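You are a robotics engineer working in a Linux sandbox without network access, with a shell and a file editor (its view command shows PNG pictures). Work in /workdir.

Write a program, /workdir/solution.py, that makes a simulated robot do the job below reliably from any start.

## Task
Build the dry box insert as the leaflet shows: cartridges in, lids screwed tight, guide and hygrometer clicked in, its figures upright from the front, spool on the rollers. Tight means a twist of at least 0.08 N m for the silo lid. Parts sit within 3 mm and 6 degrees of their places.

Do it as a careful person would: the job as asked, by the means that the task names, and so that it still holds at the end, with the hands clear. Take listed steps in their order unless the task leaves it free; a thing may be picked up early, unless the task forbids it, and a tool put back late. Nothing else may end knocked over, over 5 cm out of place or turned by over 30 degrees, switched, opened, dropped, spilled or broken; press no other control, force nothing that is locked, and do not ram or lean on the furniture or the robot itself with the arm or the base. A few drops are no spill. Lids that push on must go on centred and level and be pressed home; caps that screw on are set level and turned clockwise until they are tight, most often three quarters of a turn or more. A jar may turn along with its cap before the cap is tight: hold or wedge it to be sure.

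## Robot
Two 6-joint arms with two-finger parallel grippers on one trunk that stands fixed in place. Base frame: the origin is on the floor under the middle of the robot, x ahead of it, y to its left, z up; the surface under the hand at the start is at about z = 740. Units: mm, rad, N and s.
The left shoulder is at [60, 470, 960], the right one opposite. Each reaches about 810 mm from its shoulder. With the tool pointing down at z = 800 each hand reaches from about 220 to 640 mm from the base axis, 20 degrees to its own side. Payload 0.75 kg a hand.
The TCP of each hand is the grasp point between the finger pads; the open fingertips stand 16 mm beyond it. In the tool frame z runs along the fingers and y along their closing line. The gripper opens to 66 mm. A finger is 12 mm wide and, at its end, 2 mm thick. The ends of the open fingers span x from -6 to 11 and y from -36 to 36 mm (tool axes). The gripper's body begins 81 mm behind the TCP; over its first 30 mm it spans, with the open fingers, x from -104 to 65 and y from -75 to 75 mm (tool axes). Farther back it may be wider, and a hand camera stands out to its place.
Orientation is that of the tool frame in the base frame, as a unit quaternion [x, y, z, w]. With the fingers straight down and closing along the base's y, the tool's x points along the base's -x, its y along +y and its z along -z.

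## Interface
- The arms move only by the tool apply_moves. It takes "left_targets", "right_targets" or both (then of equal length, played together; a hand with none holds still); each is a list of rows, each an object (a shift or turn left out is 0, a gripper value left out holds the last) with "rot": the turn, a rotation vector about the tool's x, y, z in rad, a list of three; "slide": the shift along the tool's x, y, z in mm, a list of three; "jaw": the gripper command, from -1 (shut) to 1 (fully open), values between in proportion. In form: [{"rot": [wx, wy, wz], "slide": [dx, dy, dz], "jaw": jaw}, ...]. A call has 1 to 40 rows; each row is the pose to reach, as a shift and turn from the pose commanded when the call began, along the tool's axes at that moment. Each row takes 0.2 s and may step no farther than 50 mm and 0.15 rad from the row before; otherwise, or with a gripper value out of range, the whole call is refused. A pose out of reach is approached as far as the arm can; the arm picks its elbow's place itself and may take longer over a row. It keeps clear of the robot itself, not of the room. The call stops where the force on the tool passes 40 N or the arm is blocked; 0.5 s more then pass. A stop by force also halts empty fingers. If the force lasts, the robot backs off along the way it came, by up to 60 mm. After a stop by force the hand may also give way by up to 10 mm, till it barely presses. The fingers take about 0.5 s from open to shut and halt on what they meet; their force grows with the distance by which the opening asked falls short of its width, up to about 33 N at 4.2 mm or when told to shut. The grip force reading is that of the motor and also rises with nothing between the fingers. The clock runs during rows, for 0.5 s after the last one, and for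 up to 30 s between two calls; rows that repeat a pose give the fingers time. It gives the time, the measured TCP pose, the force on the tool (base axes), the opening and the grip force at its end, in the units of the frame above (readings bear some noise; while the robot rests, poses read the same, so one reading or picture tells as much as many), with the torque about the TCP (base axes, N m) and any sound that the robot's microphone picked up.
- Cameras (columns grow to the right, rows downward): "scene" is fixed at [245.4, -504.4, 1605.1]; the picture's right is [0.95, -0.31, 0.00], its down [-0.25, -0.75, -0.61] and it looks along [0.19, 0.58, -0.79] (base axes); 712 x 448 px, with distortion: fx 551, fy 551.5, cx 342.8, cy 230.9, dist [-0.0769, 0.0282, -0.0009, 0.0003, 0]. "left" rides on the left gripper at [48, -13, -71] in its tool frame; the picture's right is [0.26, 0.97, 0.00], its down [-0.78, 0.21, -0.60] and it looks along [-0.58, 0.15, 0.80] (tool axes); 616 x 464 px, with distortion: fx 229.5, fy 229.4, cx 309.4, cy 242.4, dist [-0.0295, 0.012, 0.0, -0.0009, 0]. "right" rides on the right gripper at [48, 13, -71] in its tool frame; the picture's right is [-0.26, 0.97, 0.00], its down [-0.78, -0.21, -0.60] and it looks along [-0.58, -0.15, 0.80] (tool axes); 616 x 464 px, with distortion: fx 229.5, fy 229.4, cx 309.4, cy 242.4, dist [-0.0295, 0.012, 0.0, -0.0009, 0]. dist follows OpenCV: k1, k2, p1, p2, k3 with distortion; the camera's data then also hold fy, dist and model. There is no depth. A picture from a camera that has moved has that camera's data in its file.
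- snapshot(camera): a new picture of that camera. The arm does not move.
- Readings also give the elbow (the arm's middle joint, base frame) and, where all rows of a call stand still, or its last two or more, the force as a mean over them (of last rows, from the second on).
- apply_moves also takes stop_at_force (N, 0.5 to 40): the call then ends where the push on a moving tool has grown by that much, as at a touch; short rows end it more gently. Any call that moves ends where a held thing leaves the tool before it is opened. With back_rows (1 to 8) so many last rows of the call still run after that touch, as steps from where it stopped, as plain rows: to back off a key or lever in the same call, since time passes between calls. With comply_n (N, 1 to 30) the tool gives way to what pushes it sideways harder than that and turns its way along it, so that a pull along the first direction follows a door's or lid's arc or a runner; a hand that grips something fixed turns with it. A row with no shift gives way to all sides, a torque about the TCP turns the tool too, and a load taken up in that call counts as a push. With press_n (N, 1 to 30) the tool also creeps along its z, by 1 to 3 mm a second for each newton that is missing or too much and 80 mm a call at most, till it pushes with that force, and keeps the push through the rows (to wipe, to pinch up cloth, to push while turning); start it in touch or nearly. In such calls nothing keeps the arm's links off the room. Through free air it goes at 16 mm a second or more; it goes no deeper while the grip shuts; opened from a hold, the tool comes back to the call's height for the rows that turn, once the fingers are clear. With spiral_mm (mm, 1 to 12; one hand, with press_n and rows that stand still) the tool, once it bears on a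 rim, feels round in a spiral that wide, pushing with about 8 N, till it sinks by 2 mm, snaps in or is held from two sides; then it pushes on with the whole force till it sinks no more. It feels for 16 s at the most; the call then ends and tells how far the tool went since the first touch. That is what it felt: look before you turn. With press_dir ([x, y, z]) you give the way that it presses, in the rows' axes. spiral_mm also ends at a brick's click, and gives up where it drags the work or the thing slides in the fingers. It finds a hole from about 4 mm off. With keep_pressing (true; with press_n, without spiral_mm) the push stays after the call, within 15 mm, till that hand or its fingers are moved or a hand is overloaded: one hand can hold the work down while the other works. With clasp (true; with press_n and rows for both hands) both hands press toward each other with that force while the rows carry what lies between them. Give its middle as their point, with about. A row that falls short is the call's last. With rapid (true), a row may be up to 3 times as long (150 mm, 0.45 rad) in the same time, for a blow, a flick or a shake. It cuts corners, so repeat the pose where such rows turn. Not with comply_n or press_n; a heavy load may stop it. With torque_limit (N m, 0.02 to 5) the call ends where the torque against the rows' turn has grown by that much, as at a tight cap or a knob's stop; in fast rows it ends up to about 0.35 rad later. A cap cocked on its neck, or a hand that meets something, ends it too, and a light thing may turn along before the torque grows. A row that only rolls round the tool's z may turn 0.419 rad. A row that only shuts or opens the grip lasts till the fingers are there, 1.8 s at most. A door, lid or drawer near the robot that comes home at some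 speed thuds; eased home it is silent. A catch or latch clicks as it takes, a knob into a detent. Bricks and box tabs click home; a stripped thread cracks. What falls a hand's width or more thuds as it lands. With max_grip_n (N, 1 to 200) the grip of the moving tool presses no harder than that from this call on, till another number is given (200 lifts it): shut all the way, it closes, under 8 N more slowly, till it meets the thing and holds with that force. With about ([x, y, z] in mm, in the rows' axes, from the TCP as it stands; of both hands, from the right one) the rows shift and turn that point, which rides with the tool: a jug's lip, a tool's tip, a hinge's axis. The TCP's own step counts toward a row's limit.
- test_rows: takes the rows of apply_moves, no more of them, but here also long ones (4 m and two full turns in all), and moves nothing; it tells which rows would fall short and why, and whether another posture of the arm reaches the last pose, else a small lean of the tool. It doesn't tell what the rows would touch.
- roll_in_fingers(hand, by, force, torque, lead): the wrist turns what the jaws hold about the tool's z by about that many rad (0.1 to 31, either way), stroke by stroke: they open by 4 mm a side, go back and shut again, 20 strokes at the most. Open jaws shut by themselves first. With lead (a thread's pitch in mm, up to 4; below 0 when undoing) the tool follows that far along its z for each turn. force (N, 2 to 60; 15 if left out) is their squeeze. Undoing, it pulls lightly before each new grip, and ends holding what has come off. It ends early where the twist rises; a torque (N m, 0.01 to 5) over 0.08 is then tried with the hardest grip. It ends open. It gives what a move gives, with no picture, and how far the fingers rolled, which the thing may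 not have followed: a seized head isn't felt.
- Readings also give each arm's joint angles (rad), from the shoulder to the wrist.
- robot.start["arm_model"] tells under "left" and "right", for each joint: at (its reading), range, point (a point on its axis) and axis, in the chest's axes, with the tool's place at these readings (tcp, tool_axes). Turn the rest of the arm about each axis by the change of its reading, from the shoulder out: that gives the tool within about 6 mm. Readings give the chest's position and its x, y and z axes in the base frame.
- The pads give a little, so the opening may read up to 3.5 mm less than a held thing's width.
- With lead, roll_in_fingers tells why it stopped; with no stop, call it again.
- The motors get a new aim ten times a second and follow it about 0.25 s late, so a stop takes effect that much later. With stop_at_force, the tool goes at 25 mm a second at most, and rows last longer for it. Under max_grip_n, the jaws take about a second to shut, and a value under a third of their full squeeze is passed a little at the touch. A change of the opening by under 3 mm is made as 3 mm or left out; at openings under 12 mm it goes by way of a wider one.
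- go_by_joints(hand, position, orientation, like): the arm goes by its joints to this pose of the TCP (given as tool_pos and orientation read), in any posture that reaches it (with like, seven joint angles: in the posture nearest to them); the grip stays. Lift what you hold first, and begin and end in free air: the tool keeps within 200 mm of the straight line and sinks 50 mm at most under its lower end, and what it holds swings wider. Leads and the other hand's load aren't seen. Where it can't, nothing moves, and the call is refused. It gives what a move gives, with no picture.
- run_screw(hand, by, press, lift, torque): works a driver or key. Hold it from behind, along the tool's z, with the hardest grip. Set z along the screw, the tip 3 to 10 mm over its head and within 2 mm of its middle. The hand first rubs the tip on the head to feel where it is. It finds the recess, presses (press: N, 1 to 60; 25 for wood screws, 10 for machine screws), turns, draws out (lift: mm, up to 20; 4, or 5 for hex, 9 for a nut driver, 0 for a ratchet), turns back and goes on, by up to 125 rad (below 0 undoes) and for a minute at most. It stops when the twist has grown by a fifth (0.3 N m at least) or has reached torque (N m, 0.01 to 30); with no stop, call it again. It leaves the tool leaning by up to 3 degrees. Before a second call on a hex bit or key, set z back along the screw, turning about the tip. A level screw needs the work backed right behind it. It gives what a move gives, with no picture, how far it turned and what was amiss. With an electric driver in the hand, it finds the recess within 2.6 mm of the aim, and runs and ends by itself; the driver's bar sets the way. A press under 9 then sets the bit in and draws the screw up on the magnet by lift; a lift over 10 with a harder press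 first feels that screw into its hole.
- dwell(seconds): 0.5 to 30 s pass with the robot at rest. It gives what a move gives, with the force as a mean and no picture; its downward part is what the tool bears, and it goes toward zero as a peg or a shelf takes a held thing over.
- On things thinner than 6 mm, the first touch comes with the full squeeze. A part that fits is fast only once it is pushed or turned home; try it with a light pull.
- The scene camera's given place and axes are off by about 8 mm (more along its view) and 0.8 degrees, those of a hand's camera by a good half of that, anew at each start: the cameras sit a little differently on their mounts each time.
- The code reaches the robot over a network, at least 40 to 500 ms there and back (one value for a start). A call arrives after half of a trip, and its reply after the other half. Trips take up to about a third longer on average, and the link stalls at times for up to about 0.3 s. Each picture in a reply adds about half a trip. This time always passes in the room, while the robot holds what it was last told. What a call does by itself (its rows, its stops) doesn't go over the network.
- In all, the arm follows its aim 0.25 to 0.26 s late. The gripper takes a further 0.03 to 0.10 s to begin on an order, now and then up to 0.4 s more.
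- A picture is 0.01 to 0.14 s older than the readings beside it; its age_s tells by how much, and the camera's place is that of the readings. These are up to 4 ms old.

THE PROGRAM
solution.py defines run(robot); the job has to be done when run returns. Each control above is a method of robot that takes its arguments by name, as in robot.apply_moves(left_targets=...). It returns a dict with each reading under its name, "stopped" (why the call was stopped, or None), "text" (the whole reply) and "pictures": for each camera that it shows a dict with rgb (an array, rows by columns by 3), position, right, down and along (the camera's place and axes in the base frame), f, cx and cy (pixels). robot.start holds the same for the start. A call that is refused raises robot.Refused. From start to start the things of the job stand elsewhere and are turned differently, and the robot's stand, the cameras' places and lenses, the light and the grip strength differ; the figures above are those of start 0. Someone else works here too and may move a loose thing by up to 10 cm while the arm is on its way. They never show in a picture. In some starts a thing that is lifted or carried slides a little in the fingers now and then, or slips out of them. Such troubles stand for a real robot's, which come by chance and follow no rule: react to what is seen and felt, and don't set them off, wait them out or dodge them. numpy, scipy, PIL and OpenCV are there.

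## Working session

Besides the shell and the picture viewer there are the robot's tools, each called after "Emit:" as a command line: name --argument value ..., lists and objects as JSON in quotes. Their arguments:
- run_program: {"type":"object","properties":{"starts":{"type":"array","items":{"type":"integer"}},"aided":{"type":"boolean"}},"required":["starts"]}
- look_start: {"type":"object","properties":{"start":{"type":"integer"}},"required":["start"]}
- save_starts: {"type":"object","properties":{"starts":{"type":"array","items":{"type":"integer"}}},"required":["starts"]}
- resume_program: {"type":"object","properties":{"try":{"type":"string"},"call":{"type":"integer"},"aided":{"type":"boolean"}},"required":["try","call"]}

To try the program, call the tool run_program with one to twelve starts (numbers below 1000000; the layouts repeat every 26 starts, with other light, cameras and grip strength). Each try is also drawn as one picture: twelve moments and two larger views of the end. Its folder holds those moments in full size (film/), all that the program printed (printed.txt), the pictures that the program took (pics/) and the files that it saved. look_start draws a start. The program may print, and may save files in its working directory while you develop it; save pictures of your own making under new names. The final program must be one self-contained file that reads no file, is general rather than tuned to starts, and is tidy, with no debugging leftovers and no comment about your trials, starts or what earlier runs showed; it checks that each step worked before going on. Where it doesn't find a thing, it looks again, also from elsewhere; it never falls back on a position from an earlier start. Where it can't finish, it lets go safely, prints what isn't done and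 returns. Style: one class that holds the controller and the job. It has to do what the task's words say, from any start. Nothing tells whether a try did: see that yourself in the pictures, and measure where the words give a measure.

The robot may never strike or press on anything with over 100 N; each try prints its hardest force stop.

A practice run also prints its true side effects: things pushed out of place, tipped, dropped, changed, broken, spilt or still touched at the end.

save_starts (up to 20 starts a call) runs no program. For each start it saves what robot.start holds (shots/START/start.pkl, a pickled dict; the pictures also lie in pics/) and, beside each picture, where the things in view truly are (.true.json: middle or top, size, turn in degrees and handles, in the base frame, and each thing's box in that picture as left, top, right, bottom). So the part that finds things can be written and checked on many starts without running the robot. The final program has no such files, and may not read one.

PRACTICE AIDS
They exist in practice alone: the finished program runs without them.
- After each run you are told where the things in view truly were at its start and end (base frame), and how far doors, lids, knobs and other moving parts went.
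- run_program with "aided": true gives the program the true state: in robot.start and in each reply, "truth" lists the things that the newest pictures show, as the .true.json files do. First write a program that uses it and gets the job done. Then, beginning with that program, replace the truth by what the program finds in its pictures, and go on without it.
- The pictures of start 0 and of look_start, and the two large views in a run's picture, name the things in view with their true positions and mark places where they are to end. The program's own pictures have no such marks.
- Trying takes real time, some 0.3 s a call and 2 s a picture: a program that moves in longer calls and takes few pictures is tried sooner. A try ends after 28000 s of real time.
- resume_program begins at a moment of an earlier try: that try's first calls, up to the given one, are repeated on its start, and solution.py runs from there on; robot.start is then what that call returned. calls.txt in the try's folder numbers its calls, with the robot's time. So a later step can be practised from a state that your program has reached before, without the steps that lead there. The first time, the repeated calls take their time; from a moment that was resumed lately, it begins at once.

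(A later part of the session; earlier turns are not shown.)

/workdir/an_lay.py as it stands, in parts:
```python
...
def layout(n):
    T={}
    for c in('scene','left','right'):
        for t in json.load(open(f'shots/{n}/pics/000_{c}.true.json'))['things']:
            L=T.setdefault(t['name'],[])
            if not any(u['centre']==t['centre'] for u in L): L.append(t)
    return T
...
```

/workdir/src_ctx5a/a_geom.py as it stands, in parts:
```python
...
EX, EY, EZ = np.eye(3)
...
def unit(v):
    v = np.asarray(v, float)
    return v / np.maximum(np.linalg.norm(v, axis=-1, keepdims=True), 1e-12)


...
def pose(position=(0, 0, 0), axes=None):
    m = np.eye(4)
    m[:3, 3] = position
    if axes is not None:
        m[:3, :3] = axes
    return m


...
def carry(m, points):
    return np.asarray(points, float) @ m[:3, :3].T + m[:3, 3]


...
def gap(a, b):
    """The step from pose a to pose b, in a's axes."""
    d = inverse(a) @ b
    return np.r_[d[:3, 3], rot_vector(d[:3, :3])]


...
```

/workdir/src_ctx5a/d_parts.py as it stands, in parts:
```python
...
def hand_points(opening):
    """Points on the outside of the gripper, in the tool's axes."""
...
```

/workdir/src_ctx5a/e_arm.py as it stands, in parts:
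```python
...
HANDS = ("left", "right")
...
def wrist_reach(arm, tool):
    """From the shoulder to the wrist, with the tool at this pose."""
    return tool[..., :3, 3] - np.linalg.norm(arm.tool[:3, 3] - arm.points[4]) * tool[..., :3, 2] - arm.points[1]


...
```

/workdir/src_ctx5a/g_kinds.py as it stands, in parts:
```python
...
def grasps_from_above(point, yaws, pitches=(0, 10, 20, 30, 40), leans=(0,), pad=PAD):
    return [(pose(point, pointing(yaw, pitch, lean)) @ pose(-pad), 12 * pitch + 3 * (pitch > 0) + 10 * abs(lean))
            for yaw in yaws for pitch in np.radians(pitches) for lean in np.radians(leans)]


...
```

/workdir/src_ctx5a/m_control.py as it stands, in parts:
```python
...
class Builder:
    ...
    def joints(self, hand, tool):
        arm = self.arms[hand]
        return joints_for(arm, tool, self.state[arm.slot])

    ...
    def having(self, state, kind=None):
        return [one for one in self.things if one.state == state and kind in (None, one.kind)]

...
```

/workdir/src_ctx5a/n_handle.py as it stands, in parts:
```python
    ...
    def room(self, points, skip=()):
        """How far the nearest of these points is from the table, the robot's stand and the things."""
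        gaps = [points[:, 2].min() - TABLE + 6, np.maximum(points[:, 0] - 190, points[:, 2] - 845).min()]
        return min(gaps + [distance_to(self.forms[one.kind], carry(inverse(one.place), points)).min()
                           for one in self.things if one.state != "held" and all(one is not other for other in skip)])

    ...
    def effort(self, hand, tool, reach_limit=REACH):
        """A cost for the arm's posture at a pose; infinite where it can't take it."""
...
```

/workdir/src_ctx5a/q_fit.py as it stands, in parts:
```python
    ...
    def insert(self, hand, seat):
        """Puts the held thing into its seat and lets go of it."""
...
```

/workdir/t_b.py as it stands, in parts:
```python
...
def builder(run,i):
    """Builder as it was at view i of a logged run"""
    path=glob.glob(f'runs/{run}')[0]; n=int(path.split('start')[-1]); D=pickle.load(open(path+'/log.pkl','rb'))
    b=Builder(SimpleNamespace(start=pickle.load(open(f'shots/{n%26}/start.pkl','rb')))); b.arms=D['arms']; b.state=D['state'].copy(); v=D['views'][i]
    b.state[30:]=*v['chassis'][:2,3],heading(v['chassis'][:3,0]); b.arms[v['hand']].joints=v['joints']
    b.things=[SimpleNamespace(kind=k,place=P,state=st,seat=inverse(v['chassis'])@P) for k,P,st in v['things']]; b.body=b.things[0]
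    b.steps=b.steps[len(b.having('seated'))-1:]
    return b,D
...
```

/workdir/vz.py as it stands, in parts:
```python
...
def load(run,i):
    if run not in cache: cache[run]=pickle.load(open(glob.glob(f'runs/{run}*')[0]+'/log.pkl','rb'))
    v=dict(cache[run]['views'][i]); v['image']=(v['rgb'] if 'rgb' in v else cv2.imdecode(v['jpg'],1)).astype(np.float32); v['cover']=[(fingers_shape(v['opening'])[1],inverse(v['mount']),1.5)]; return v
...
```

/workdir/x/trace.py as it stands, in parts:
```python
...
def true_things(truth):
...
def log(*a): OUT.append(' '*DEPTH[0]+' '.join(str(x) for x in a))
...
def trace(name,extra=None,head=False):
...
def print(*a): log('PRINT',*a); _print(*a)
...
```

```bash
cd /workdir && cat src/q_fit* src/r_job* x/trace.py ts.py
```

```text
    # ------------------------------------------------------------ putting the parts in

    def height(self, hand, seat):
        """How high the held thing is over its seat."""
        return (self.tool(hand) @ self.arms[hand].held - self.chassis() @ seat)[2, 3]

    def lower(self, hand, seat, height, **options):
        """Takes the held thing to a height over its seat. Tells whether it got there."""
        arm = self.arms[hand]
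        goal = pose(height * EZ) @ self.chassis() @ seat
        self.move(hand, self.over(hand, arm.load.kind, arm.held, goal), speed=0.5, free=False, **options)
        return self.height(hand, seat) < height + 4.5

    def landing(self, hand, seat):
        arm = self.arms[hand]
        tool = self.choose_landing(hand, arm.load, arm.held, [self.chassis() @ seat])[1]
        if tool is None:
            raise RuntimeError(f"the {arm.load.kind} can't reach its seat as it is held")
        return tool

    def hover(self, hand, seat):
        """Brings the held thing just over the mouth of its seat, by sight."""
        arm = self.arms[hand]
        mouth = KINDS[arm.load.kind].mouth
        for _ in range(4):
            self.travel(hand, pose((mouth + 35) * EZ) @ self.landing(hand, seat))
            for height in (mouth + 8, None):
                if not self.check_chassis(hand):
                    break
                goal = self.over(hand, arm.load.kind, arm.held, self.chassis() @ seat)
                if np.linalg.norm(gap(goal, self.tool(hand))[3:]) > 0.15 or np.linalg.norm((goal - self.tool(hand))[:2, 3]) > 20:
                    break
                if height is None:
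                    return
                self.move(hand, pose(height * EZ) @ goal, speed=0.5)
        raise RuntimeError(f"the {arm.load.kind} can't be brought over its seat")

    def press(self, hand, force, **options):
        self.send(hand, [self.arms[hand].aim] * 6, press_n=force, press_dir=(-self.tool(hand)[2, :3]).tolist(), **options)

    def insert(self, hand, seat):
        """Puts the held thing into its seat and lets go of it."""
        kind = self.arms[hand].load.kind
        spec = KINDS[kind]
        for _ in range(3):
            self.hover(hand, seat)
            if not (self.lower(hand, seat, spec.mouth - 7) and self.lower(hand, seat, spec.unfast, push=3.0)):
                self.press(hand, 10, spiral_mm=4)
            if self.height(hand, seat) < spec.unfast + 4.5:
                if kind == "guide":
                    self.click(hand)
                return self.let_go(hand)
            self.lower(hand, seat, spec.mouth + 20)
            self.put_chassis(self.chassis(), 5, 0.04)
        raise RuntimeError(f"the {kind} doesn't go into its seat")

    def see_spool(self, hand, spool):
        view = self.look(hand)
        state, spool.state = spool.state, "loose"
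        seen = self.find_chassis(view) and self.see(view, spool, play=(4, 0.03))
        spool.state = state
        if not seen:
            raise RuntimeError("the spool and the chassis don't show together")

    def lay_spool(self, hand, seat):
        """Lays the spool on the middle of the rollers while the other hand's camera watches from the side."""
        arm, watcher = self.arms[hand], HANDS[hand == "left"]
        spool, aim, middle = arm.load, seat, carry(self.chassis(), (0, 0, 60))
        self.travel(hand, pose(30 * EZ) @ self.landing(hand, seat))
        self.see_load(self.look(hand))
        turn = wrap(2 * (self.state[32] + 2.5 - heading(middle - self.arms[watcher].points[1]))) / 2
        tool = self.viewpoint(watcher, middle, 290, np.degrees(turn))
        if tool is not None:
            self.travel(watcher, tool)
        for tries_left in (2, 1, 0):
            for height in (12, 4, -1):
                spool.place = self.tool(hand) @ arm.held
                self.see_spool(watcher, spool)
                arm.held = inverse(self.tool(hand)) @ spool.place
                self.lower(hand, aim, height, push=4.0 * (height < 0))
            self.let_go(hand)
            self.see_spool(watcher, spool)
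            aside = (inverse(self.chassis()) @ spool.place)[1, 3]
            if abs(aside) < 1.7 or not tries_left:
                break
            aim = pose(-aside / 2 * EY) @ aim
            self.move(hand, self.over(hand, "spool", arm.held, spool.place), speed=0.5)
            if not self.grab(hand, spool):
                break
        return spool

    def sits(self, hand, thing, seat, height):
        """Looks whether a thing is in its seat, and at most this high over it. If it isn't, it is known as loose."""
        self.put_chassis(self.chassis(), 6, 0.06)
        for turn in (None, 0, 50, -50):
            view = self.look(hand) if turn is None else self.look_at(hand, carry(self.chassis(), seat[:3, 3]), 260, turn, 30)
            thing.state, thing.seat = "seated", seat
            self.place_seated()
            if not self.find_chassis(view):
                self.seek_chassis(hand)
                continue
            goal = pose(height / 2 * EZ) @ self.chassis() @ seat
            thing.state, thing.place = "loose", goal
            if self.see(view, thing, 3, 0.1, (3, 0.04)):
                off = gap(align(thing.kind, thing.place, goal), thing.place)
                if (np.linalg.norm((thing.place - goal)[:2, 3]) < 4 and (thing.place - goal)[2, 3] < height / 2 + 4
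                        and np.linalg.norm(off[3:]) < 0.09):
                    thing.state = "seated"
                    self.place_seated()
                    return True
        thing.state = "loose"
        return False

    # ------------------------------------------------------------ making them fast

    def click(self, hand):
        """Presses harder and harder until something snaps in."""
        for force in (14, 18, 22, 26, 30):
            if not self.snapped:
                self.press(hand, force)

    def tamp(self, hand, thing):
        """Pushes a seated thing home with the tips of the shut fingers."""
        top = carry(thing.place, (0, 0, self.forms[thing.kind]["edges"][:, 2].max() + 3))
        options = grasps_from_above(top, np.radians(np.arange(0, 360, 15)), (0, 10, 20), pad=np.array([3.5, 0, 16]))
        tool = min(options, key=lambda one: one[1] + self.effort(hand, one[0]) + np.abs(gap(self.tool(hand), one[0])[5]))[0]
        self.travel(hand, pose(40 * EZ) @ tool)
        self.grip(hand, 0)
        self.move(hand, tool, speed=0.5)
        self.click(hand)
        self.move(hand, pose(70 * EZ) @ self.tool(hand))
        self.grip(hand, 66)
        if not self.snapped:
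            raise RuntimeError(f"the {thing.kind} hasn't clicked in")

    def twist(self, hand):
        """The torque with which what the hand grips resists being turned clockwise."""
        arm = self.arms[hand]
        return -np.dot(self.reply[hand + "_wrist_torque"], forward(arm, arm.joints)[0][:3, 2])

    def wound_back(self, hand, point):
        """The tool pose that grips a lid at this point with a whole stroke of the wrist ahead."""
        yaw = heading(point - self.arms[hand].points[1])
        roll = self.joints(hand, pose(point, pointing(yaw)))[5]
        return pose(point, pointing(yaw + roll + STROKE / 2)) @ pose(-LID_PAD)

    def tighten(self, hand):
        """Turns on in small steps, pressing the chassis to the table. Tells whether the lid is tight."""
        start, hardest = self.tool(hand), 0.0
        for angle in np.arange(0, 0.25, 0.02):
            self.follow(hand, [start @ flat(0, 0, 0, angle)], push=14.0, free=False)
            hardest = max(hardest, self.twist(hand))
            if hardest > 3 * TIGHT:
                break
        return hardest > 2 * TIGHT

    def screw(self, hand, lid):
        """Turns a lid that lies on its silo clockwise, stroke by stroke, until it is tight."""
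        arm, spec, turned, tight = self.arms[hand], KINDS["lid"], 0.0, False
        self.travel(hand, self.wound_back(hand, carry(lid.place, (0, 0, 70))))
        self.grip(hand, spec.wide)
        if not self.check_chassis(hand):
            raise RuntimeError("the chassis has shifted")
        point = carry(lid.place, (0, 0, GRIP_HEIGHTS["lid"] + spec.unfast))
        for _ in range(7):
            start = self.wound_back(hand, point - EZ * min(LEAD * turned, spec.unfast))
            self.move(hand, start, speed=0.8, free=False)
            if abs(self.grip(hand, 0) - spec.width) > 5:
                break
            first, resisted = arm.joints[5], True
            while resisted and not tight and arm.joints[5] < STROKE / 2 - 0.3:
                before = arm.joints[5]
                angles = np.arange(before - first + 0.06, STROKE, 0.06)
                resisted = self.follow(hand, [start @ flat(0, 0, LEAD * angle, angle) for angle in angles],
                                       push=6.0, free=False, torque_limit=0.1)
                tight = bool(resisted) and self.tighten(hand)
                resisted = resisted and arm.joints[5] > before + 0.1
            turned += arm.joints[5] - first
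            self.grip(hand, spec.width + 14)
            if tight:
                break
        self.move(hand, pose(70 * EZ) @ self.tool(hand), speed=0.7)
        if not tight:
            raise RuntimeError("the lid doesn't get tight")

    # ------------------------------------------------------------ the job

    def get_ready(self):
        """Learns the errors of both arms and their cameras from the chassis, and finds the parts."""
        for hand, side in zip(HANDS, (1, -1)):
            self.use(hand)
            self.park(hand)
            self.grip(hand, 66)
            for turn in (0, 30, -30):
                if self.find_mount(hand):
                    break
                self.look_at(hand, (400, 480 * side), 330, turn, 0)
            self.seek_chassis(hand)
            for view in ((310, 0, 0), (300, -45, 20), (300, 45, 20), (320, 0, 40)):
                self.find_chassis(self.look_at(hand, self.state[30:32], *view))
            self.search(hand, {kind: self.wanted(kind) for kind, spec in KINDS.items() if spec.hand == hand},
                        [(x, y * side) for x, y in LOOKOUTS[:2]])
        self.holders = [(*one.place[:2, 3], 48) for one in self.having("loose") if KINDS[one.kind].perch]
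        self.stand_chassis()
        self.ready = True

    def recover(self):
        """Frees the hands after a setback."""
        for hand, arm in self.arms.items():
            thing = arm.load
            if thing and arm.opening < KINDS[thing.kind].width - 8:
                thing.place, arm.load, arm.weight = self.tool(hand) @ arm.held, None, 0.0
                self.forget(thing)
            if not arm.load:
                self.grip(hand, max(arm.opening + 14, 40))
            self.move(hand, pose(max(900 - self.tool(hand)[2, 3], 0) * EZ) @ self.tool(hand), speed=0.6)
            if arm.load:
                self.set_down(hand)
            elif thing:
                self.lose(hand, thing)

    def build(self, kind, seat, again):
        """One step of the leaflet. A step that is begun again goes on from what the seat already holds."""
        spec = KINDS[kind]
        hand, watcher = spec.hand, "right" if kind == "spool" else spec.hand
        thing = SimpleNamespace(kind=kind, place=self.chassis() @ seat, state="loose")
        if again:
            self.things = [one for one in self.things
                           if one.kind != kind or np.linalg.norm((one.place - thing.place)[:2, 3]) > 20] + [thing]
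            self.seek_chassis(watcher)
        if not (again and self.sits(watcher, thing, seat, spec.unfast)):
            self.forget(thing)
            if again:
                self.search(hand, {kind: self.wanted(kind)}, [thing.place[:3, 3]])
            if self.spare(kind, seat, self.chassis()) < 0:
                self.stand_chassis()
            self.take(kind, seat)
            self.snapped = False
            thing = self.lay_spool(hand, seat) if kind == "spool" else self.insert(hand, seat)
            if not self.sits(watcher, thing, seat, spec.unfast):
                raise RuntimeError(f"the {kind} isn't in its seat")
        if kind == "lid" or kind in ("hygrometer", "guide") and not self.snapped:
            if self.spare(kind, seat, self.chassis()) < -5:
                self.stand_chassis()
            self.use(hand)
            (self.screw if kind == "lid" else self.tamp)(hand, thing)
            if not self.sits(hand, thing, seat, 0):
                raise RuntimeError(f"the {kind} isn't home")

    def work(self):
        setbacks = 0
        while self.steps and setbacks < 5:
            try:
                if setbacks:
                    self.recover()
                if not self.ready:
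                    self.get_ready()
                self.build(*self.steps[0], again=setbacks > 0)
                self.steps, setbacks = self.steps[1:], 0
            except (RuntimeError, self.robot.Refused) as trouble:
                print(f"Setback: {trouble}.")
                setbacks += 1
        try:
            if setbacks:
                self.recover()
            for hand in HANDS:
                self.park(hand)
        except (RuntimeError, self.robot.Refused) as trouble:
            print(f"The hands are not clear: {trouble}.")
        print("Not done: " + ", ".join(kind for kind, _ in self.steps) + "." if self.steps else "The insert is built.")


def run(robot):
    Builder(robot).work()
# dev harness: traces the real Builder; truth is only written to the trace, never used for control
import pickle, time, traceback
np.set_printoptions(precision=1,suppress=True,linewidth=220)
DEG=np.array([1,1,1,57.3,57.3,57.3]); R=np.radians; OUT=[]; FITS=[]; VIEWS=[]; MOVES=[]; DEPTH=[0]; TRUTH={}
NAMES={'insert chassis':'chassis','spool roller':'roller','desiccant cartridge':'cartridge','sample spool':'spool','silo lid':'lid','hygrometer':'hygrometer','filament guide':'guide'}
def true_things(truth):
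    out=[]
    for t in truth:
        k=NAMES.get(t['name']); c=np.array(t['centre']); Y=rot(EZ*R(t['yaw']))
        if k=='chassis': P=pose(np.r_[c[:2],740]+Y@[18.5,27,0],Y)
        elif k=='roller': P=pose(c,Y@rot(EY*np.pi/2))
        elif k=='spool': P=pose(c,Y@rot(EX*np.pi/2))
        elif k: P=pose((*c[:2],t['foot_top_z'][0]),Y)
        else: continue
        out.append((k,P,t))
    return out
def log(*a): OUT.append(' '*DEPTH[0]+' '.join(str(x) for x in a))
def short(x):
    if isinstance(x,np.ndarray): return str(np.round(x[:3,3])) if x.shape==(4,4) else str(x) if x.size<7 else '..'
    if isinstance(x,SimpleNamespace): return '%s@%s'%(x.kind,short(x.place)) if hasattr(x,'kind') else 'arm'
    if isinstance(x,dict): return 'v%d'%x['no'] if 'no' in x else str(x)
    if isinstance(x,(list,tuple)): return '('+' '.join(short(y) for y in x[:4])+')'
    if isinstance(x,float): return '%.2f'%x
    return str(x)
_fit=fit_shape
def fit_shape(*a,**k):
    f=_fit(*a,**k); FITS.append(f); return f
class Tap:
    def __init__(s,robot): s.r=robot; s.start=robot.start; s.Refused=robot.Refused; s.calls=0
    def __getattr__(s,name):
        def call(**k):
            rep=getattr(s.r,name)(**k); s.calls+=1
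            if name=='snapshot': TRUTH['now']=true_things(rep.get('truth',[]))
            else:
                said=' | '.join(l for l in rep['text'].splitlines() if not l.startswith(('left_','right_','chest','clock','left joints','right joints')))
                if said.strip(): log('SAID',said[:170])
            return rep
        return call
def rel(kind):
    tr=TRUTH.get('now',[]); C=[P for k,P,t in tr if k=='chassis']; out=''
    for k,P,t in tr:
        if k==kind and C and np.linalg.norm((P-C[0])[:2,3])<175: Q=inverse(C[0])@P; out+=' TRUE%s y%.0f t%d'%(Q[:3,3],np.degrees(heading(Q[:3,0 if k not in('roller','spool') else 2])),t['tilt'])
    return out
class Dev(Builder):
    def look(s,hand):
        v=super().look(hand); v['no']=len(VIEWS); a=s.arms[hand]
        VIEWS.append(dict(jpg=cv2.imencode('.jpg',np.clip(v['image']+.5,0,255).astype(np.uint8),[1,97,cv2.IMWRITE_JPEG_SAMPLING_FACTOR,cv2.IMWRITE_JPEG_SAMPLING_FACTOR_444])[1],cam=s.camera(v),mount=a.mount,opening=a.opening,chassis=s.chassis(),things=[(t.kind,t.place,t.state) for t in s.things],held=a.load and (a.load.kind,a.held),truth=[t for k,P,t in TRUTH['now']],**{k:v[k] for k in v if k not in('image','cover')})); return v
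    def follow(s,hand,tools,*a,**o):
        st=super().follow(hand,tools,*a,**o); e=(s.tool(hand)-tools[-1])[:3,3]; A=s.arms[hand]
        MOVES.append(dict(hand=hand,call=s.robot.calls,err=e,joints=A.joints,aim=A.aim,kw=o,force=s.reply[hand+'_ft_force'],tool=s.tool(hand)))
        if np.linalg.norm(e)>7: log('FAR',hand,e,'at',short(tools[-1]))
        return st
def trace(name,extra=None,head=False):
    f=getattr(Dev,name)
    def g(s,*a,**k):
        n=len(FITS); args=' '.join(short(x) for x in a); before=s.chassis()
        if head: log('%s %s  #%d t%.0f'%(name.upper(),args,s.robot.calls,s.reply['clock'])); DEPTH[0]+=1
        try: r=f(s,*a,**k)
        finally: DEPTH[0]-=head
        if not head or extra or r is not None:
            best=max(FITS[n:],key=lambda f:f['count'],default=None)
            log(name,'' if head else args,'->',short(r),'%.2f/%d'%(best['share'],best['count']) if best and not head else '',extra(s,a,r,before) if extra else '')
        return r
    setattr(Dev,name,g)
F_=lambda s,h:'F%s'%np.round(s.reply.get(h+'_mean force',s.reply[h+'_ft_force']))
def seen(s,a,r,b):
    t=a[1]; T=[(np.linalg.norm((P-t.place)[:3,3]),u) for k,P,u in TRUTH['now'] if k==t.kind]; d,u=min(T,key=lambda o:o[0],default=(0,None))
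    return (short(inverse(s.chassis())@t.place) if np.linalg.norm((t.place-s.chassis())[:2,3])<160 else '')+('' if r or not u else ' TRUTH %s tilt %d'%(u['centre'],u['tilt']))
trace('see_chassis',lambda s,a,r,b:(gap(b,s.chassis())*DEG)[[0,1,5]]); trace('see',seen); trace('find_mount')
trace('see_load',lambda s,a,r,b:'%s tilt %.1f'%(s.arms[a[0]['hand']].held[:3,3],np.degrees(np.arcsin(s.arms[a[0]['hand']].held[0,2]))))
trace('survey',lambda s,a,r,b:' '.join(short(t) for t in s.having('loose')))
trace('lower',lambda s,a,r,b:'%s %s'%((s.tool(a[0])@s.arms[a[0]].held-s.chassis()@a[1])[:3,3],F_(s,a[0])))
trace('press',lambda s,a,r,b:'%s %s'%(short(inverse(s.chassis())@s.tool(a[0])@(s.arms[a[0]].held if s.arms[a[0]].load else np.eye(4))),F_(s,a[0])))
trace('twist'); trace('click',lambda s,a,r,b:'%s %s'%(s.snapped,F_(s,a[0])))
trace('tighten',lambda s,a,r,b:'roll %.2f %s'%(s.arms[a[0]].joints[5],F_(s,a[0])),True)
trace('pick',lambda s,a,r,b:'open %.1f pitch %.0f'%(s.arms[a[0]].opening,np.degrees(np.arccos(np.clip(-a[2][2,2],-1,1)))),True)
trace('sits',lambda s,a,r,b:rel(a[1].kind),True); trace('drag',lambda s,a,r,b:s.state[30:]*[1,1,57.3],True)
for n in('build','get_ready','recover','set_down','screw','tamp','hover','lose','seek_chassis','stand_chassis','lay_spool','heave'): trace(n,None,True)
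_print=print
def print(*a): log('PRINT',*a); _print(*a)
def finish(b):
    if 'truth' in b.robot.start:
        seenk={}
        for c in('scene','left','right'):
            b.robot.snapshot(camera=c)
            for k,P,t in TRUTH['now']: seenk[k,tuple(t['centre'])]=(k,P,t)
        TRUTH['now']=list(seenk.values())
        for k in KINDS: log('END',k,rel(k))
    open('trace.txt','w').write('\n'.join(OUT)+'\n'); pickle.dump(dict(views=VIEWS,moves=MOVES,state=b.state,arms=b.arms),open('log.pkl','wb'))
def run(robot):
    b=Dev(Tap(robot))
    try: b.work()
    except Exception: log(traceback.format_exc()); _print(traceback.format_exc()[-600:])
    finally: finish(b)
# usage: ts.py runprefix  -> the notable lines of each trace
import sys,glob,re
for d in sorted(glob.glob(f'runs/{sys.argv[1]}*')):
    try: L=open(d+'/trace.txt').read().splitlines()
    except OSError: continue
    print('==',d[5:],' '.join(re.sub(r'\s+',' ',l[4:].replace('TRUE','')) for l in L if l.startswith('END')))
    step=''; n=0
    for l in L:
        s=re.sub(r'\s+',' ',l.strip())
        if s.startswith('BUILD'): step=s.split()[1][:4]
        if (('-> False' in s and not (s.startswith('see_chassis') and not step)) or s.startswith(('PRINT S','PRINT N','PRINT The h','HEAVE','SET_DOWN','LOSE','Trace')) or (s.startswith('press') and ' 10 ' in s)
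            or (s.startswith('SAID') and 'snap' not in s and 'torque grew' not in s) or (s.startswith('DRAG') and step)):
            n+=1
            if n<=int((sys.argv+[14])[2]): print('  ',step,s[:150])
```

```bash
cd /workdir && cat t_h.py t_b.py t_plan.py; grep -n "hygro" runs/022_start43/trace.txt | head -40; ls runs | tail -20
```

```text
from t_b import *
b,D=builder('022_start43',70); t=b.having('loose','hygrometer')[0]; print(t.place[:3,3],[ (x.kind,x.place[:3,3]) for x in b.having('loose')])
for r in (0,30,60,90,120):
  P=pose(r*unit((t.place[:3,3]-b.arms['right'].points[1])*(1,1,0)))@t.place; out=''
  for pitch in (30,40,50,60,70):
    best=None
    for tool,c in grasps_from_above(P[:3,3]+EZ*18,np.radians(np.arange(0,360,15)),(pitch,)):
        re=np.linalg.norm(wrist_reach(b.arms['right'],tool))
        if best is None or re<best[0]: best=(re,tool)
    tool=best[1]; out+=' | p%d r%.0f e%.1f room %.1f j%.2f,%.2f'%(pitch,best[0],b.effort('right',tool),b.room(carry(tool,hand_points(62)),[t]),*b.joints('right',tool)[[1,4]])
  print(r,out)
from dev import *
src=''.join(open(f).read() for f in sorted(glob.glob('src/*.py'))); exec(src)
def builder(run,i):
    """Builder as it was at view i of a logged run"""
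    path=glob.glob(f'runs/{run}')[0]; n=int(path.split('start')[-1]); D=pickle.load(open(path+'/log.pkl','rb'))
    b=Builder(SimpleNamespace(start=pickle.load(open(f'shots/{n%26}/start.pkl','rb')))); b.arms=D['arms']; b.state=D['state'].copy(); v=D['views'][i]
    b.state[30:]=*v['chassis'][:2,3],heading(v['chassis'][:3,0]); b.arms[v['hand']].joints=v['joints']
    b.things=[SimpleNamespace(kind=k,place=P,state=st,seat=inverse(v['chassis'])@P) for k,P,st in v['things']]; b.body=b.things[0]
    b.steps=b.steps[len(b.having('seated'))-1:]
    return b,D
def view(D,i):
    v=dict(D['views'][i]); v['image']=cv2.imdecode(v['jpg'],1).astype(np.float32); v['cover']=[(fingers_shape(v['opening'])[1],inverse(v['mount']),1.5)]; return v
from t_b import *
from an_lay import layout
exec(open('x/trace.py').read().split('def log(')[0].split('NAMES=')[0]); NAMES={'insert chassis':'chassis','spool roller':'roller','desiccant cartridge':'cartridge','sample spool':'spool','silo lid':'lid','hygrometer':'hygrometer','filament guide':'guide'}
exec('def true_things'+open('x/trace.py').read().split('def true_things')[1].split('def log(')[0])
def fake(n):
    b=Builder(SimpleNamespace(start=pickle.load(open(f'shots/{n}/start.pkl','rb'))))
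    for k,P,t in true_things([t for L in layout(n).values() for t in L]):
        if k=='chassis': b.put_chassis(P,1,1)
        else: b.things.append(SimpleNamespace(kind=k,place=P,state='loose'))
    b.holders=[(*t.place[:2,3],48) for t in b.things if t.kind in KINDS and KINDS[t.kind].perch]
    return b
def stand(b):
    out=''
    for _ in range(6):
        way=b.plan_way()
        if len(way)<2: break
        c=b.choose_handle(way)
        if c is None: return out+' NOHANDLE'
        g=min(chassis_gaps(way[:len(c[3])],b.discs()))
        b.put_chassis(c[3][-1],1,1); out+=' |%s%.0f p%.0f %d/%d g%.0f>%d,%d,%d'%(c[0][0],c[1][0,3],np.degrees(np.arccos(-c[1][2,2])),len(c[3]),len(way),g,*b.state[30:32],np.degrees(wrap(b.state[32])))
    return out
if __name__=='__main__':
  for n in [int(a) for a in sys.argv[1:]] or range(26):
    b=fake(n); t0=time.time(); out='%d'%n+stand(b)
    while b.steps:
        kind,seat=b.steps[0]; h=KINDS[kind].hand
        if b.spare(kind,seat,b.chassis())<0: out+=stand(b)
        b.steps=b.steps[1:]; opts=sorted([(*b.choose_grasp(h,t,b.chassis()@seat),t) for t in b.having('loose',kind)],key=lambda o:o[0])
        if not opts: out+=' %s?'%kind[0]; continue
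        c,g,t=opts[0]
        if g is not None: out+=' %s%.0f'%(kind[0],c if kind=='spool' else np.degrees(np.arccos(-g[2,2])))
        else: out+=' %s:%s'%(kind[0],'stage' if b.choose_grasp(h,t)[1] is not None else 'NONE')
        t.state='seated'; t.seat=seat; b.place_seated()
    print(out,'%.0fs'%(time.time()-t0),flush=True)
24: survey v18 -> None 0.99/141 spool@[627. 217. 815.] guide@[376. 296. 744.] roller@[392. 188. 759.] roller@[385. 243. 760.] lid@[ 493. -313.  740.] cartridge@[ 518. -220.  740.] cartridge@[ 447. -209.  740.] hygrometer@[ 745. -227.  740.] lid@[ 615. -211.  740.]
191:BUILD hygrometer [  0. -68.   5.]  #240 t560
192:PRINT Setback: no hygrometer is to be had.
194:BUILD hygrometer [  0. -68.   5.]  #244 t566
197: SITS right hygrometer@[348. -60. 745.] [  0. -68.   5.] 1  #247 t573
199:  see v70 hygrometer@[348. -59. 746.] 3 0.10 (3 0.04) -> True 0.62/68 [ -1. -72.   5.]
201:  see v71 hygrometer@[349. -58. 746.] 3 0.10 (3 0.04) -> True 0.63/72 [  1. -77.   2.]
203:  see v72 hygrometer@[348. -58. 746.] 3 0.10 (3 0.04) -> False 0.46/47 [  0. -68.   6.] TRUTH [729.0, -242.0, 750.0] tilt 0
205:  see v73 hygrometer@[349. -58. 746.] 3 0.10 (3 0.04) -> True 0.64/67 [ -4. -74.   0.]
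209: survey v76 -> None 0.99/143 spool@[627. 217. 815.] guide@[376. 296. 744.] hygrometer@[ 743. -229.  740.]
210:PRINT Setback: no hygrometer is to be had.
212:BUILD hygrometer [  0. -68.   5.]  #264 t604
215: SITS right hygrometer@[349. -58. 745.] [  0. -68.   5.] 1  #266 t607
217:  see v78 hygrometer@[349. -59. 746.] 3 0.10 (3 0.04) -> True 0.55/60 [ -1. -72.   5.]
219:  see v79 hygrometer@[349. -58. 746.] 3 0.10 (3 0.04) -> True 0.58/65 [  1. -77.   1.]
221:  see v80 hygrometer@[349. -58. 746.] 3 0.10 (3 0.04) -> True 0.51/52 [  6. -73.   0.]
223:  see v81 hygrometer@[349. -58. 746.] 3 0.10 (3 0.04) -> True 0.62/64 [ -4. -74.   0.]
227: survey v84 -> None 0.99/142 spool@[627. 217. 815.] guide@[376. 296. 744.] hygrometer@[ 743. -229.  740.]
228:PRINT Setback: no hygrometer is to be had.
230:BUILD hygrometer [  0. -68.   5.]  #283 t638
233: SITS right hygrometer@[349. -58. 745.] [  0. -68.   5.] 1  #285 t642
235:  see v86 hygrometer@[349. -58. 746.] 3 0.10 (3 0.04) -> True 0.64/71 [ -1. -72.   4.]
237:  see v87 hygrometer@[349. -58. 746.] 3 0.10 (3 0.04) -> True 0.63/72 [  1. -77.   1.]
239:  see v88 hygrometer@[349. -58. 746.] 3 0.10 (3 0.04) -> True 0.58/59 [  6. -72.  -0.]
241:  see v89 hygrometer@[349. -58. 746.] 3 0.10 (3 0.04) -> True 0.70/71 [ -5. -74.   0.]
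245: survey v92 -> None 0.99/141 spool@[627. 217. 815.] guide@[376. 296. 744.] hygrometer@[ 743. -229.  740.]
246:PRINT Setback: no hygrometer is to be had.
248:BUILD hygrometer [  0. -68.   5.]  #302 t673
251: SITS right hygrometer@[349. -58. 745.] [  0. -68.   5.] 1  #304 t676
253:  see v94 hygrometer@[349. -59. 746.] 3 0.10 (3 0.04) -> False 0.49/55 [  0. -68.   6.] TRUTH [729.0, -242.0, 750.0] tilt 0
255:  see v95 hygrometer@[349. -58. 746.] 3 0.10 (3 0.04) -> True 0.59/67 [  1. -77.   1.]
257:  see v96 hygrometer@[349. -58. 746.] 3 0.10 (3 0.04) -> False 0.44/45 [ -0. -68.   6.] TRUTH [729.0, -242.0, 750.0] tilt 0
259:  see v97 hygrometer@[349. -59. 746.] 3 0.10 (3 0.04) -> True 0.62/63 [ -4. -74.   0.]
263: survey v100 -> None 0.99/143 spool@[627. 217. 815.] guide@[376. 296. 744.] hygrometer@[ 744. -229.  740.]
264:PRINT Setback: no hygrometer is to be had.
266:PRINT Not done: hygrometer, guide, spool.
270:END hygrometer 
020_start2
020_start28
020_start54
020_start80
021_start10
021_start12
021_start2
021_start21
022_start39
022_start40
022_start41
022_start43
022_start44
022_start45
022_start46
022_start47
022_start48
022_start49
022_start50
022_start51
```

```bash
cd /workdir && cat > t_h.py <<'E'
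from t_b import *
b,D=builder('022_start43',60); t=b.having('loose','hygrometer')[0]; print(t.place[:3,3],[ (x.kind,x.place[:3,3]) for x in b.having('loose')])
for r in (-60,-30,0,30,60,90,120):
  P=pose(r*unit((t.place[:3,3]-b.arms['right'].points[1])*(1,1,0)))@t.place; out=''
  for pitch in (30,40,50,60,70):
    best=None
    for tool,c in grasps_from_above(P[:3,3]+EZ*18,np.radians(np.arange(0,360,15)),(pitch,)):
        re=np.linalg.norm(wrist_reach(b.arms['right'],tool))
        if best is None or re<best[0]: best=(re,tool)
    tool=best[1]; out+=' | p%d r%.0f e%.1f room %.1f j%.2f,%.2f'%(pitch,best[0],b.effort('right',tool),b.room(carry(tool,hand_points(62)),[t]),*b.joints('right',tool)[[1,4]])
  print(r,out)
print(b.arms['right'].limits)
E
python3 t_h.py; python3 - <<'E'
import sys; sys.path.insert(0,'/workdir')
from an_lay import layout
import numpy as np
for n in range(26):
    L=layout(n); out=[]
    for name,ts in L.items():
        for t in ts:
            c=t['centre']; sh=np.array([60,470 if name in('spool roller','sample spool','filament guide') else -470])
            out.append((np.hypot(c[0]-sh[0],c[1]-sh[1]),name,c))
    print(n,' '.join('%s %.0f'%(nm.split()[-1][:5],r) for r,nm,c in sorted(out,key=lambda o:-o[0])[:5] if 'chassis' not in nm))
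E
```

```text
[ 744.52 -227.01  740.  ] [('spool', array([626.75, 217.36, 815.  ])), ('guide', array([376.02, 295.67, 744.  ])), ('hygrometer', array([ 744.52, -227.01,  740.  ]))]
-60  | p30 r566 e0.3 room 14.3 j1.06,0.73 | p40 r537 e4.7 room 14.3 j0.98,0.40 | p50 r514 einf room 14.6 j0.96,0.16 | p60 r498 einf room 14.8 j0.98,0.37 | p70 r490 einf room -3.8 j1.02,0.63
-30  | p30 r596 einf room 14.3 j1.24,0.92 | p40 r567 e1.1 room 14.3 j1.10,0.53 | p50 r544 einf room 14.6 j1.05,0.22 | p60 r528 einf room 14.8 j1.06,0.27 | p70 r519 einf room -3.8 j1.10,0.53
0  | p30 r626 einf room 14.3 j1.31,0.99 | p40 r597 einf room 14.3 j1.29,0.73 | p50 r574 e7.4 room 14.6 j1.18,0.35 | p60 r557 einf room 14.8 j1.15,0.18 | p70 r548 einf room -3.8 j1.18,0.42
30  | p30 r656 einf room 14.3 j1.31,0.99 | p40 r627 einf room 14.3 j1.34,0.79 | p50 r604 einf room 14.6 j1.39,0.57 | p60 r587 einf room 14.8 j1.30,0.22 | p70 r578 einf room -3.8 j1.30,0.28
60  | p30 r686 einf room 14.3 j1.31,1.00 | p40 r657 einf room 14.3 j1.34,0.79 | p50 r634 einf room 14.6 j1.38,0.58 | p60 r616 einf room 14.8 j1.43,0.36 | p70 r607 einf room -3.8 j1.49,0.18
90  | p30 r716 einf room 14.3 j1.31,1.00 | p40 r687 einf room 14.3 j1.34,0.79 | p50 r663 einf room 14.6 j1.38,0.58 | p60 r646 einf room 14.8 j1.43,0.37 | p70 r636 einf room -3.8 j1.48,0.19
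120  | p30 r746 einf room 14.3 j1.31,1.00 | p40 r717 einf room 14.3 j1.34,0.80 | p50 r693 einf room 14.6 j1.37,0.59 | p60 r676 einf room 14.8 j1.42,0.37 | p70 r666 einf room -3.8 j1.47,0.19
[[-3.05 -1.82  0.03 -3.05 -1.83 -3.05]
 [ 3.05  1.22  3.11  3.05  2.2   3.05]]
0 rest 887 cartr 705 hygro 652 lid 593 spool 563
1 rest 837 hygro 698 spool 627 lid 570
2 chock 864 rest 783 spool 755 lid 661 hygro 630
3 rest 845 hygro 687 spool 674 lid 597
4 rest 867 spool 658 cartr 655 hygro 634
5 chock 825 rest 800 hygro 648 spool 639 lid 618
6 rest 932 spool 696 hygro 671 rolle 555
7 chock 976 rest 855 hygro 673 lid 631 spool 602
8 rest 769 hygro 647 lid 587 spool 572
9 chock 888 rest 875 hygro 705 lid 677 spool 610
10 rest 729 lid 636 spool 613 lid 599
11 rest 813 hygro 687 spool 588 cartr 550
12 rest 719 hygro 637 spool 599 cartr 584
13 leafl 1008 chock 959 rest 903 lid 660
14 rest 875 hygro 674 spool 659 lid 585
15 rest 833 hygro 659 lid 587 spool 575
16 spool 727 rest 692 hygro 667 lid 530
17 rest 773 hygro 707 spool 619 lid 594
18 rest 809 hygro 683 lid 571 spool 552
19 rest 766 spool 669 hygro 654 rolle 546
20 rest 872 hygro 650 spool 583 lid 576
21 chock 849 rest 839 spool 707 hygro 676 cartr 635
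22 rest 772 chock 767 spool 665 hygro 618 lid 557
23 chock 927 rest 888 hygro 646 cartr 600
24 hygro 666 lid 600 spool 534 lid 531
25 rest 706 hygro 658 lid 601 spool 552
```

```bash
cd /workdir && cat > t_e.py <<'E'
from t_b import *
import sys
exec('NAMES='+open('x/trace.py').read().split('NAMES=')[1].split('def log(')[0]); R=np.radians
for run in sorted(glob.glob('runs/022_*')):
    D=pickle.load(open(run+'/log.pkl','rb')); V=D['views']; out=''
    v=V[22]; T=[]
    for w in V[:23]: T=true_things(w['truth'])+T
    for k,P,st in v['things']:
        c=[Q for kk,Q,t in T if kk==k]
        if c:
            Q=min(c,key=lambda Q:np.linalg.norm((Q-P)[:2,3])); d=(P-Q)[:2,3]; out+=' %s%d,%d'%(k[0],*np.round(d))
    print(run[-7:],out)
    print('    ',np.round(D['state'][:6]*1000),np.round(D['state'][15:21]*1000))
E
python3 t_e.py
```

```text
start39  c2,0 g-2,-7 r-2,-5 r1,1 s1,-7 c2,0 h3,1 l2,1 c3,0 l4,2
     [-24.  -2.  -1.  62.   3. -21.] [  6.  -0.  -4. -17.  -1.  75.]
start40  c-3,-4 g0,-4 r-2,-2 r-1,-2 s0,-4 l-3,-3 l-3,-4 c-3,-3 c-3,-3 h-3,-4
     [ -4.   0.  -2.  22.   7. -12.] [ 16.   8.   2. -64.  12.  -6.]
start41  c-1,0 g-4,-1 r-2,0 r-3,-1 s-1,-2 l-1,1 l-1,1 c-1,0 c1,0 h-1,0
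     [-4.  3. -4.  1. 22. 38.] [ 2.  4. -6. -5. 14.  2.]
start43  c9,9 s5,6 g0,7 r3,5 r3,5 l16,10 c13,11 c14,9 h16,15 l14,13
     [ -2.   4.  -1. -56.   3.  39.] [  3.  -2.  -2.  45. -78.  -0.]
start44  c2,1 g5,4 r6,4 r3,1 s7,5 l0,0 l2,0 c1,-1 c0,0 h3,-2
     [ 17.   3.  -3. -46. -18.  27.] [-25.   2.  -8.  59.  16.  11.]
start45  c3,-2 g0,-2 r3,-1 s6,-2 r2,0 l3,-1 l3,0 c4,-2 c4,-1 h4,-1
     [ -8.  -5.   1.  16.  -6. -16.] [  8.   4.  -8. -21.  -7. -40.]
start46  c1,-5 g8,5 r5,-5 r9,6 s12,8 l-2,-7 l-4,-8 c-2,-6 c-3,-6 h-2,-10
     [ 27.   3.  -8. -44. -31. -46.] [-13.   4.  -4.  -8.  42.  10.]
start47  c-1,0 g-1,2 r1,1 r0,2 s4,2 l-2,-1 l-2,-1 c-3,0 h-1,-1 c-2,-1
     [  5.  -0.   4. -17.   4. -41.] [  5.   2.  -3. -17.  17.  -3.]
start48  c0,-4 g4,2 r6,2 r5,2 s8,2 h1,-3 l0,-3 l0,-3 c0,-3 c0,-3
     [  9.   2.  -6.  -8. -18. -63.] [ 22.   8.  -3. -82.  -3. -41.]
start49  c4,-1 s10,-3 r7,-2 g7,-2 r6,-3 l4,-2 l5,-1 c4,0 c6,0 h5,-3
     [ -1.   1.  -2.  23. -36.  32.] [-28.  -2.   0.  61.  -3.  31.]
start50  c4,2 s6,0 g3,0 r4,0 r2,0 l5,3 l7,4 c5,4 c4,4 h9,2
     [ -3.  -3.   6.   2. -16.  10.] [-33.  -6.  -0.  89.   9. -28.]
start51  c1,1 s0,-1 g-2,1 r-2,-2 r-2,-1 l3,3 l3,3 c3,3 c3,3 h3,2
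     [-12.  -1.   5.  13.   2.  -4.] [-16.  -2.  -4.  56.  -5. -34.]
```

```bash
cd /workdir && head -42 runs/022_start43/trace.txt | cut -c1-170; python3 - <<'E'
from t_b import *
for r in ('43','44','46'):
  D=pickle.load(open(f'runs/022_start{r}/log.pkl','rb'))
  b=Builder(SimpleNamespace(start=pickle.load(open(f'shots/{int(r)%26}/start.pkl','rb'))))
  for h in HANDS: print(r,h,gap(b.arms[h].mount,D['arms'][h].mount)*[1,1,1,1000,1000,1000], D['state'][D['arms'][h].slot][6:]*[1,1,1,1,1,1,1e3,1e3,1e3])
E
```

```text
GET_READY   #0 t0
 find_mount left -> True 1.00/160 
 SEEK_CHASSIS left  #6 t11
  see_chassis v1 -> False 0.01/7 [0. 0. 0.]
  see_chassis v2 -> False 0.01/8 [0. 0. 0.]
  see_chassis v3 -> False 0.00/0 [0. 0. 0.]
  see_chassis v3 [  23. -155.  414.] -> False 0.10/82 [0. 0. 0.]
  see_chassis v3 [  23. -155.  414.] -> True 0.71/586 [16.8 -1.3 -0.7]
 see_chassis v4 -> True 0.74/580 [6.4 8.  2.2]
 see_chassis v5 -> True 0.76/598 [0.4 0.4 0.3]
 see_chassis v6 -> True 0.70/479 [-2.1 -0.2 -0.4]
 see_chassis v7 -> True 0.74/576 [-0.  -0.1  0. ]
 survey v8 -> None 0.88/308 spool@[626. 216. 815.] guide@[375. 294. 744.] roller@[391. 187. 759.]
 survey v9 -> None 0.89/325 spool@[625. 216. 815.] guide@[375. 294. 744.] roller@[391. 187. 759.]
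 survey v10 -> None 0.89/309 spool@[627. 217. 815.] guide@[376. 296. 744.] roller@[392. 188. 759.] roller@[385. 243. 760.]
 find_mount right -> True 1.00/160 
 SEEK_CHASSIS right  #30 t67
  see_chassis v12 -> True 0.74/470 [4.4 1.7 0.4]
 see_chassis v13 -> True 0.70/450 [2.8 1.3 0.2]
 see_chassis v14 -> True 0.72/461 [ 0.3  0.3 -0. ]
 see_chassis v15 -> True 0.77/518 [1.6 0.6 0.2]
 see_chassis v16 -> True 0.69/445 [ 0.   0.1 -0. ]
 survey v17 -> None 0.94/120 spool@[627. 217. 815.] guide@[376. 296. 744.] roller@[392. 188. 759.] roller@[385. 243. 760.] lid@[ 494. -314.  740.] cartridge@[ 520. -220. 
 survey v18 -> None 0.99/141 spool@[627. 217. 815.] guide@[376. 296. 744.] roller@[392. 188. 759.] roller@[385. 243. 760.] lid@[ 493. -313.  740.] cartridge@[ 518. -220. 
 STAND_CHASSIS   #44 t95
  DRAG right [-99.   0.  45.] 37 ..  #44 t95
   see_chassis v19 -> True 0.69/420 [-0.4 -0.1 -0.1]
   see_chassis v20 -> True 0.66/333 [0.1 0.1 0. ]
   see_chassis v21 -> True 0.67/410 [ 0.4  0.  -0.2]
  drag  -> None  [380.9 -18.8 -32.2]
BUILD roller [40.  0. 22.]  #55 t119
 PICK left roller@[392. 188. 759.] [395. 188. 767.]  #55 t119
  see v22 roller@[392. 188. 759.] -> True 0.83/128 
  see v23 roller@[394. 194. 760.] -> True 0.80/118 
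  see v24 roller@[395. 193. 760.] 2.00 0.03 -> True 0.66/93 
 pick  -> True  open 20.5 pitch 0
 HOVER left [40.  0. 22.]  #65 t140
  see_load v25 -> True 0.72/70 [3.6 0.3 6.3] tilt 89.7
  see_chassis v25 -> True 0.77/120 [0.  0.2 0.1]
  see_load v26 -> True 0.71/69 [3.6 0.4 6.3] tilt 89.7
  see_chassis v26 -> True 0.76/100 [0.2 0.  0. ]
 lower left [40.  0. 22.] 9 -> True  [-1.4 -0.   8. ] F[-5.  8.  2.]
43 left [ 0.41 -2.   15.77 -0.25  1.15  1.04] [-0.19 -0.15  1.62 -0.13  0.09  0.01  0.52 -0.99  0.67]
43 right [ 4.02 -0.16 -4.94 -0.91  3.04 -1.43] [-0.59 -0.37  1.16  0.05  0.04  0.02  0.04 -0.38 -0.15]
44 left [  0.49   0.29   3.79 -10.62   2.69   4.9 ] [-0.2   0.23  1.27  0.   -0.   -0.   -0.04 -0.02  0.01]
44 right [-0.34  3.91  0.15 -5.04 -0.4   1.3 ] [ 0.17 -0.47  2.5   1.05 -0.18 -0.24 -2.72 -2.1   2.58]
46 left [ 1.17 -3.69 -1.39 -3.31  5.91  3.82] [-0.36 -0.76  0.04 -0.    0.   -0.   -0.01 -0.01 -0.01]
46 right [ 0.51  3.41  7.93 -8.31 -3.67 -4.16] [ 0.56  0.86  1.57  0.35  0.3  -0.55 -0.94  0.62  1.64]
```

```bash
cd /workdir && grep -n -B6 -A14 "no way there" runs/022_start44/trace.txt | cut -c1-220 | head -70; grep -n -i -B3 -A3 "go_by" runs/022_start44/calls.txt | tail -30 | cut -c1-260
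```

```text
234- SITS left guide@[265.  68. 746.] [-146.    0.    5.] 3  #279 t547
235-  see_chassis v75 -> True 0.61/160 [-1.2  0.1 -0.2]
236-  see v75 guide@[265.  69. 746.] 3 0.10 (3 0.04) -> True 0.86/77 [-147.   -1.    6.]
237- sits  -> True   TRUE[-145.7    0.6    5. ] y-0 t0
238-BUILD spool [ 0.  0. 92.]  #280 t547
239- PICK left spool@[604. 348. 815.] [599. 347. 861.]  #280 t547
240:PRINT Setback: it found no way there; nothing moved.
241-RECOVER   #282 t550
242-BUILD spool [ 0.  0. 92.]  #286 t554
243- SEEK_CHASSIS right  #286 t554
244-  see_chassis v76 -> True 0.77/287 [-0.1  0.4  0.1]
245- SITS right spool@[385. -14. 832.] [ 0.  0. 92.] 0  #289 t563
246-  see_chassis v77 -> True 0.77/288 [-0.  0.  0.]
247-  see v77 spool@[385. -14. 832.] 3 0.10 (3 0.04) -> False 0.10/34 [ 0.  0. 92.] TRUTH [597.0, 343.0, 815.0] tilt 90
248-  see_chassis v78 -> True 0.86/280 [ 0.1 -0.1 -0.1]
249-  see v78 spool@[385. -14. 832.] 3 0.10 (3 0.04) -> False 0.08/23 [ 0.  0. 92.] TRUTH [597.0, 343.0, 815.0] tilt 90
250-  see_chassis v79 -> True 0.85/293 [-0.2 -0.1 -0.1]
251-  see v79 spool@[385. -14. 832.] 3 0.10 (3 0.04) -> False 0.13/37 [ 0.  0. 92.] TRUTH [597.0, 343.0, 815.0] tilt 90
252-  see_chassis v80 -> True 0.78/226 [0.4 0.1 0.1]
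253-  see v80 spool@[386. -14. 832.] 3 0.10 (3 0.04) -> False 0.12/38 [ 0.  0. 92.] TRUTH [597.0, 343.0, 815.0] tilt 90
254- sits  -> False  
254-254 499.6 s apply_moves
255-255 499.8 s snapshot
256:256 500.9 s go_by_joints
257-257 505.2 s apply_moves
258-258 511.3 s apply_moves
259-259 512.8 s apply_moves
--
278-278 544.9 s apply_moves
279-279 546.7 s apply_moves
280-280 546.9 s snapshot
281:281 548.1 s go_by_joints
282-282 550.0 s apply_moves
283-283 551.2 s apply_moves
284-284 552.3 s apply_moves
--
298-298 583.3 s apply_moves
299-299 583.5 s snapshot
300-300 584.8 s apply_moves
301:301 588.0 s go_by_joints
302-302 590.3 s apply_moves
303-303 591.3 s apply_moves
304-304 591.5 s snapshot
--
322-322 619.0 s snapshot
323-323 619.3 s snapshot
324-324 621.6 s apply_moves
325:325 625.8 s go_by_joints
326-326 627.1 s apply_moves
327-327 633.2 s apply_moves
328-328 633.4 s snapshot
```

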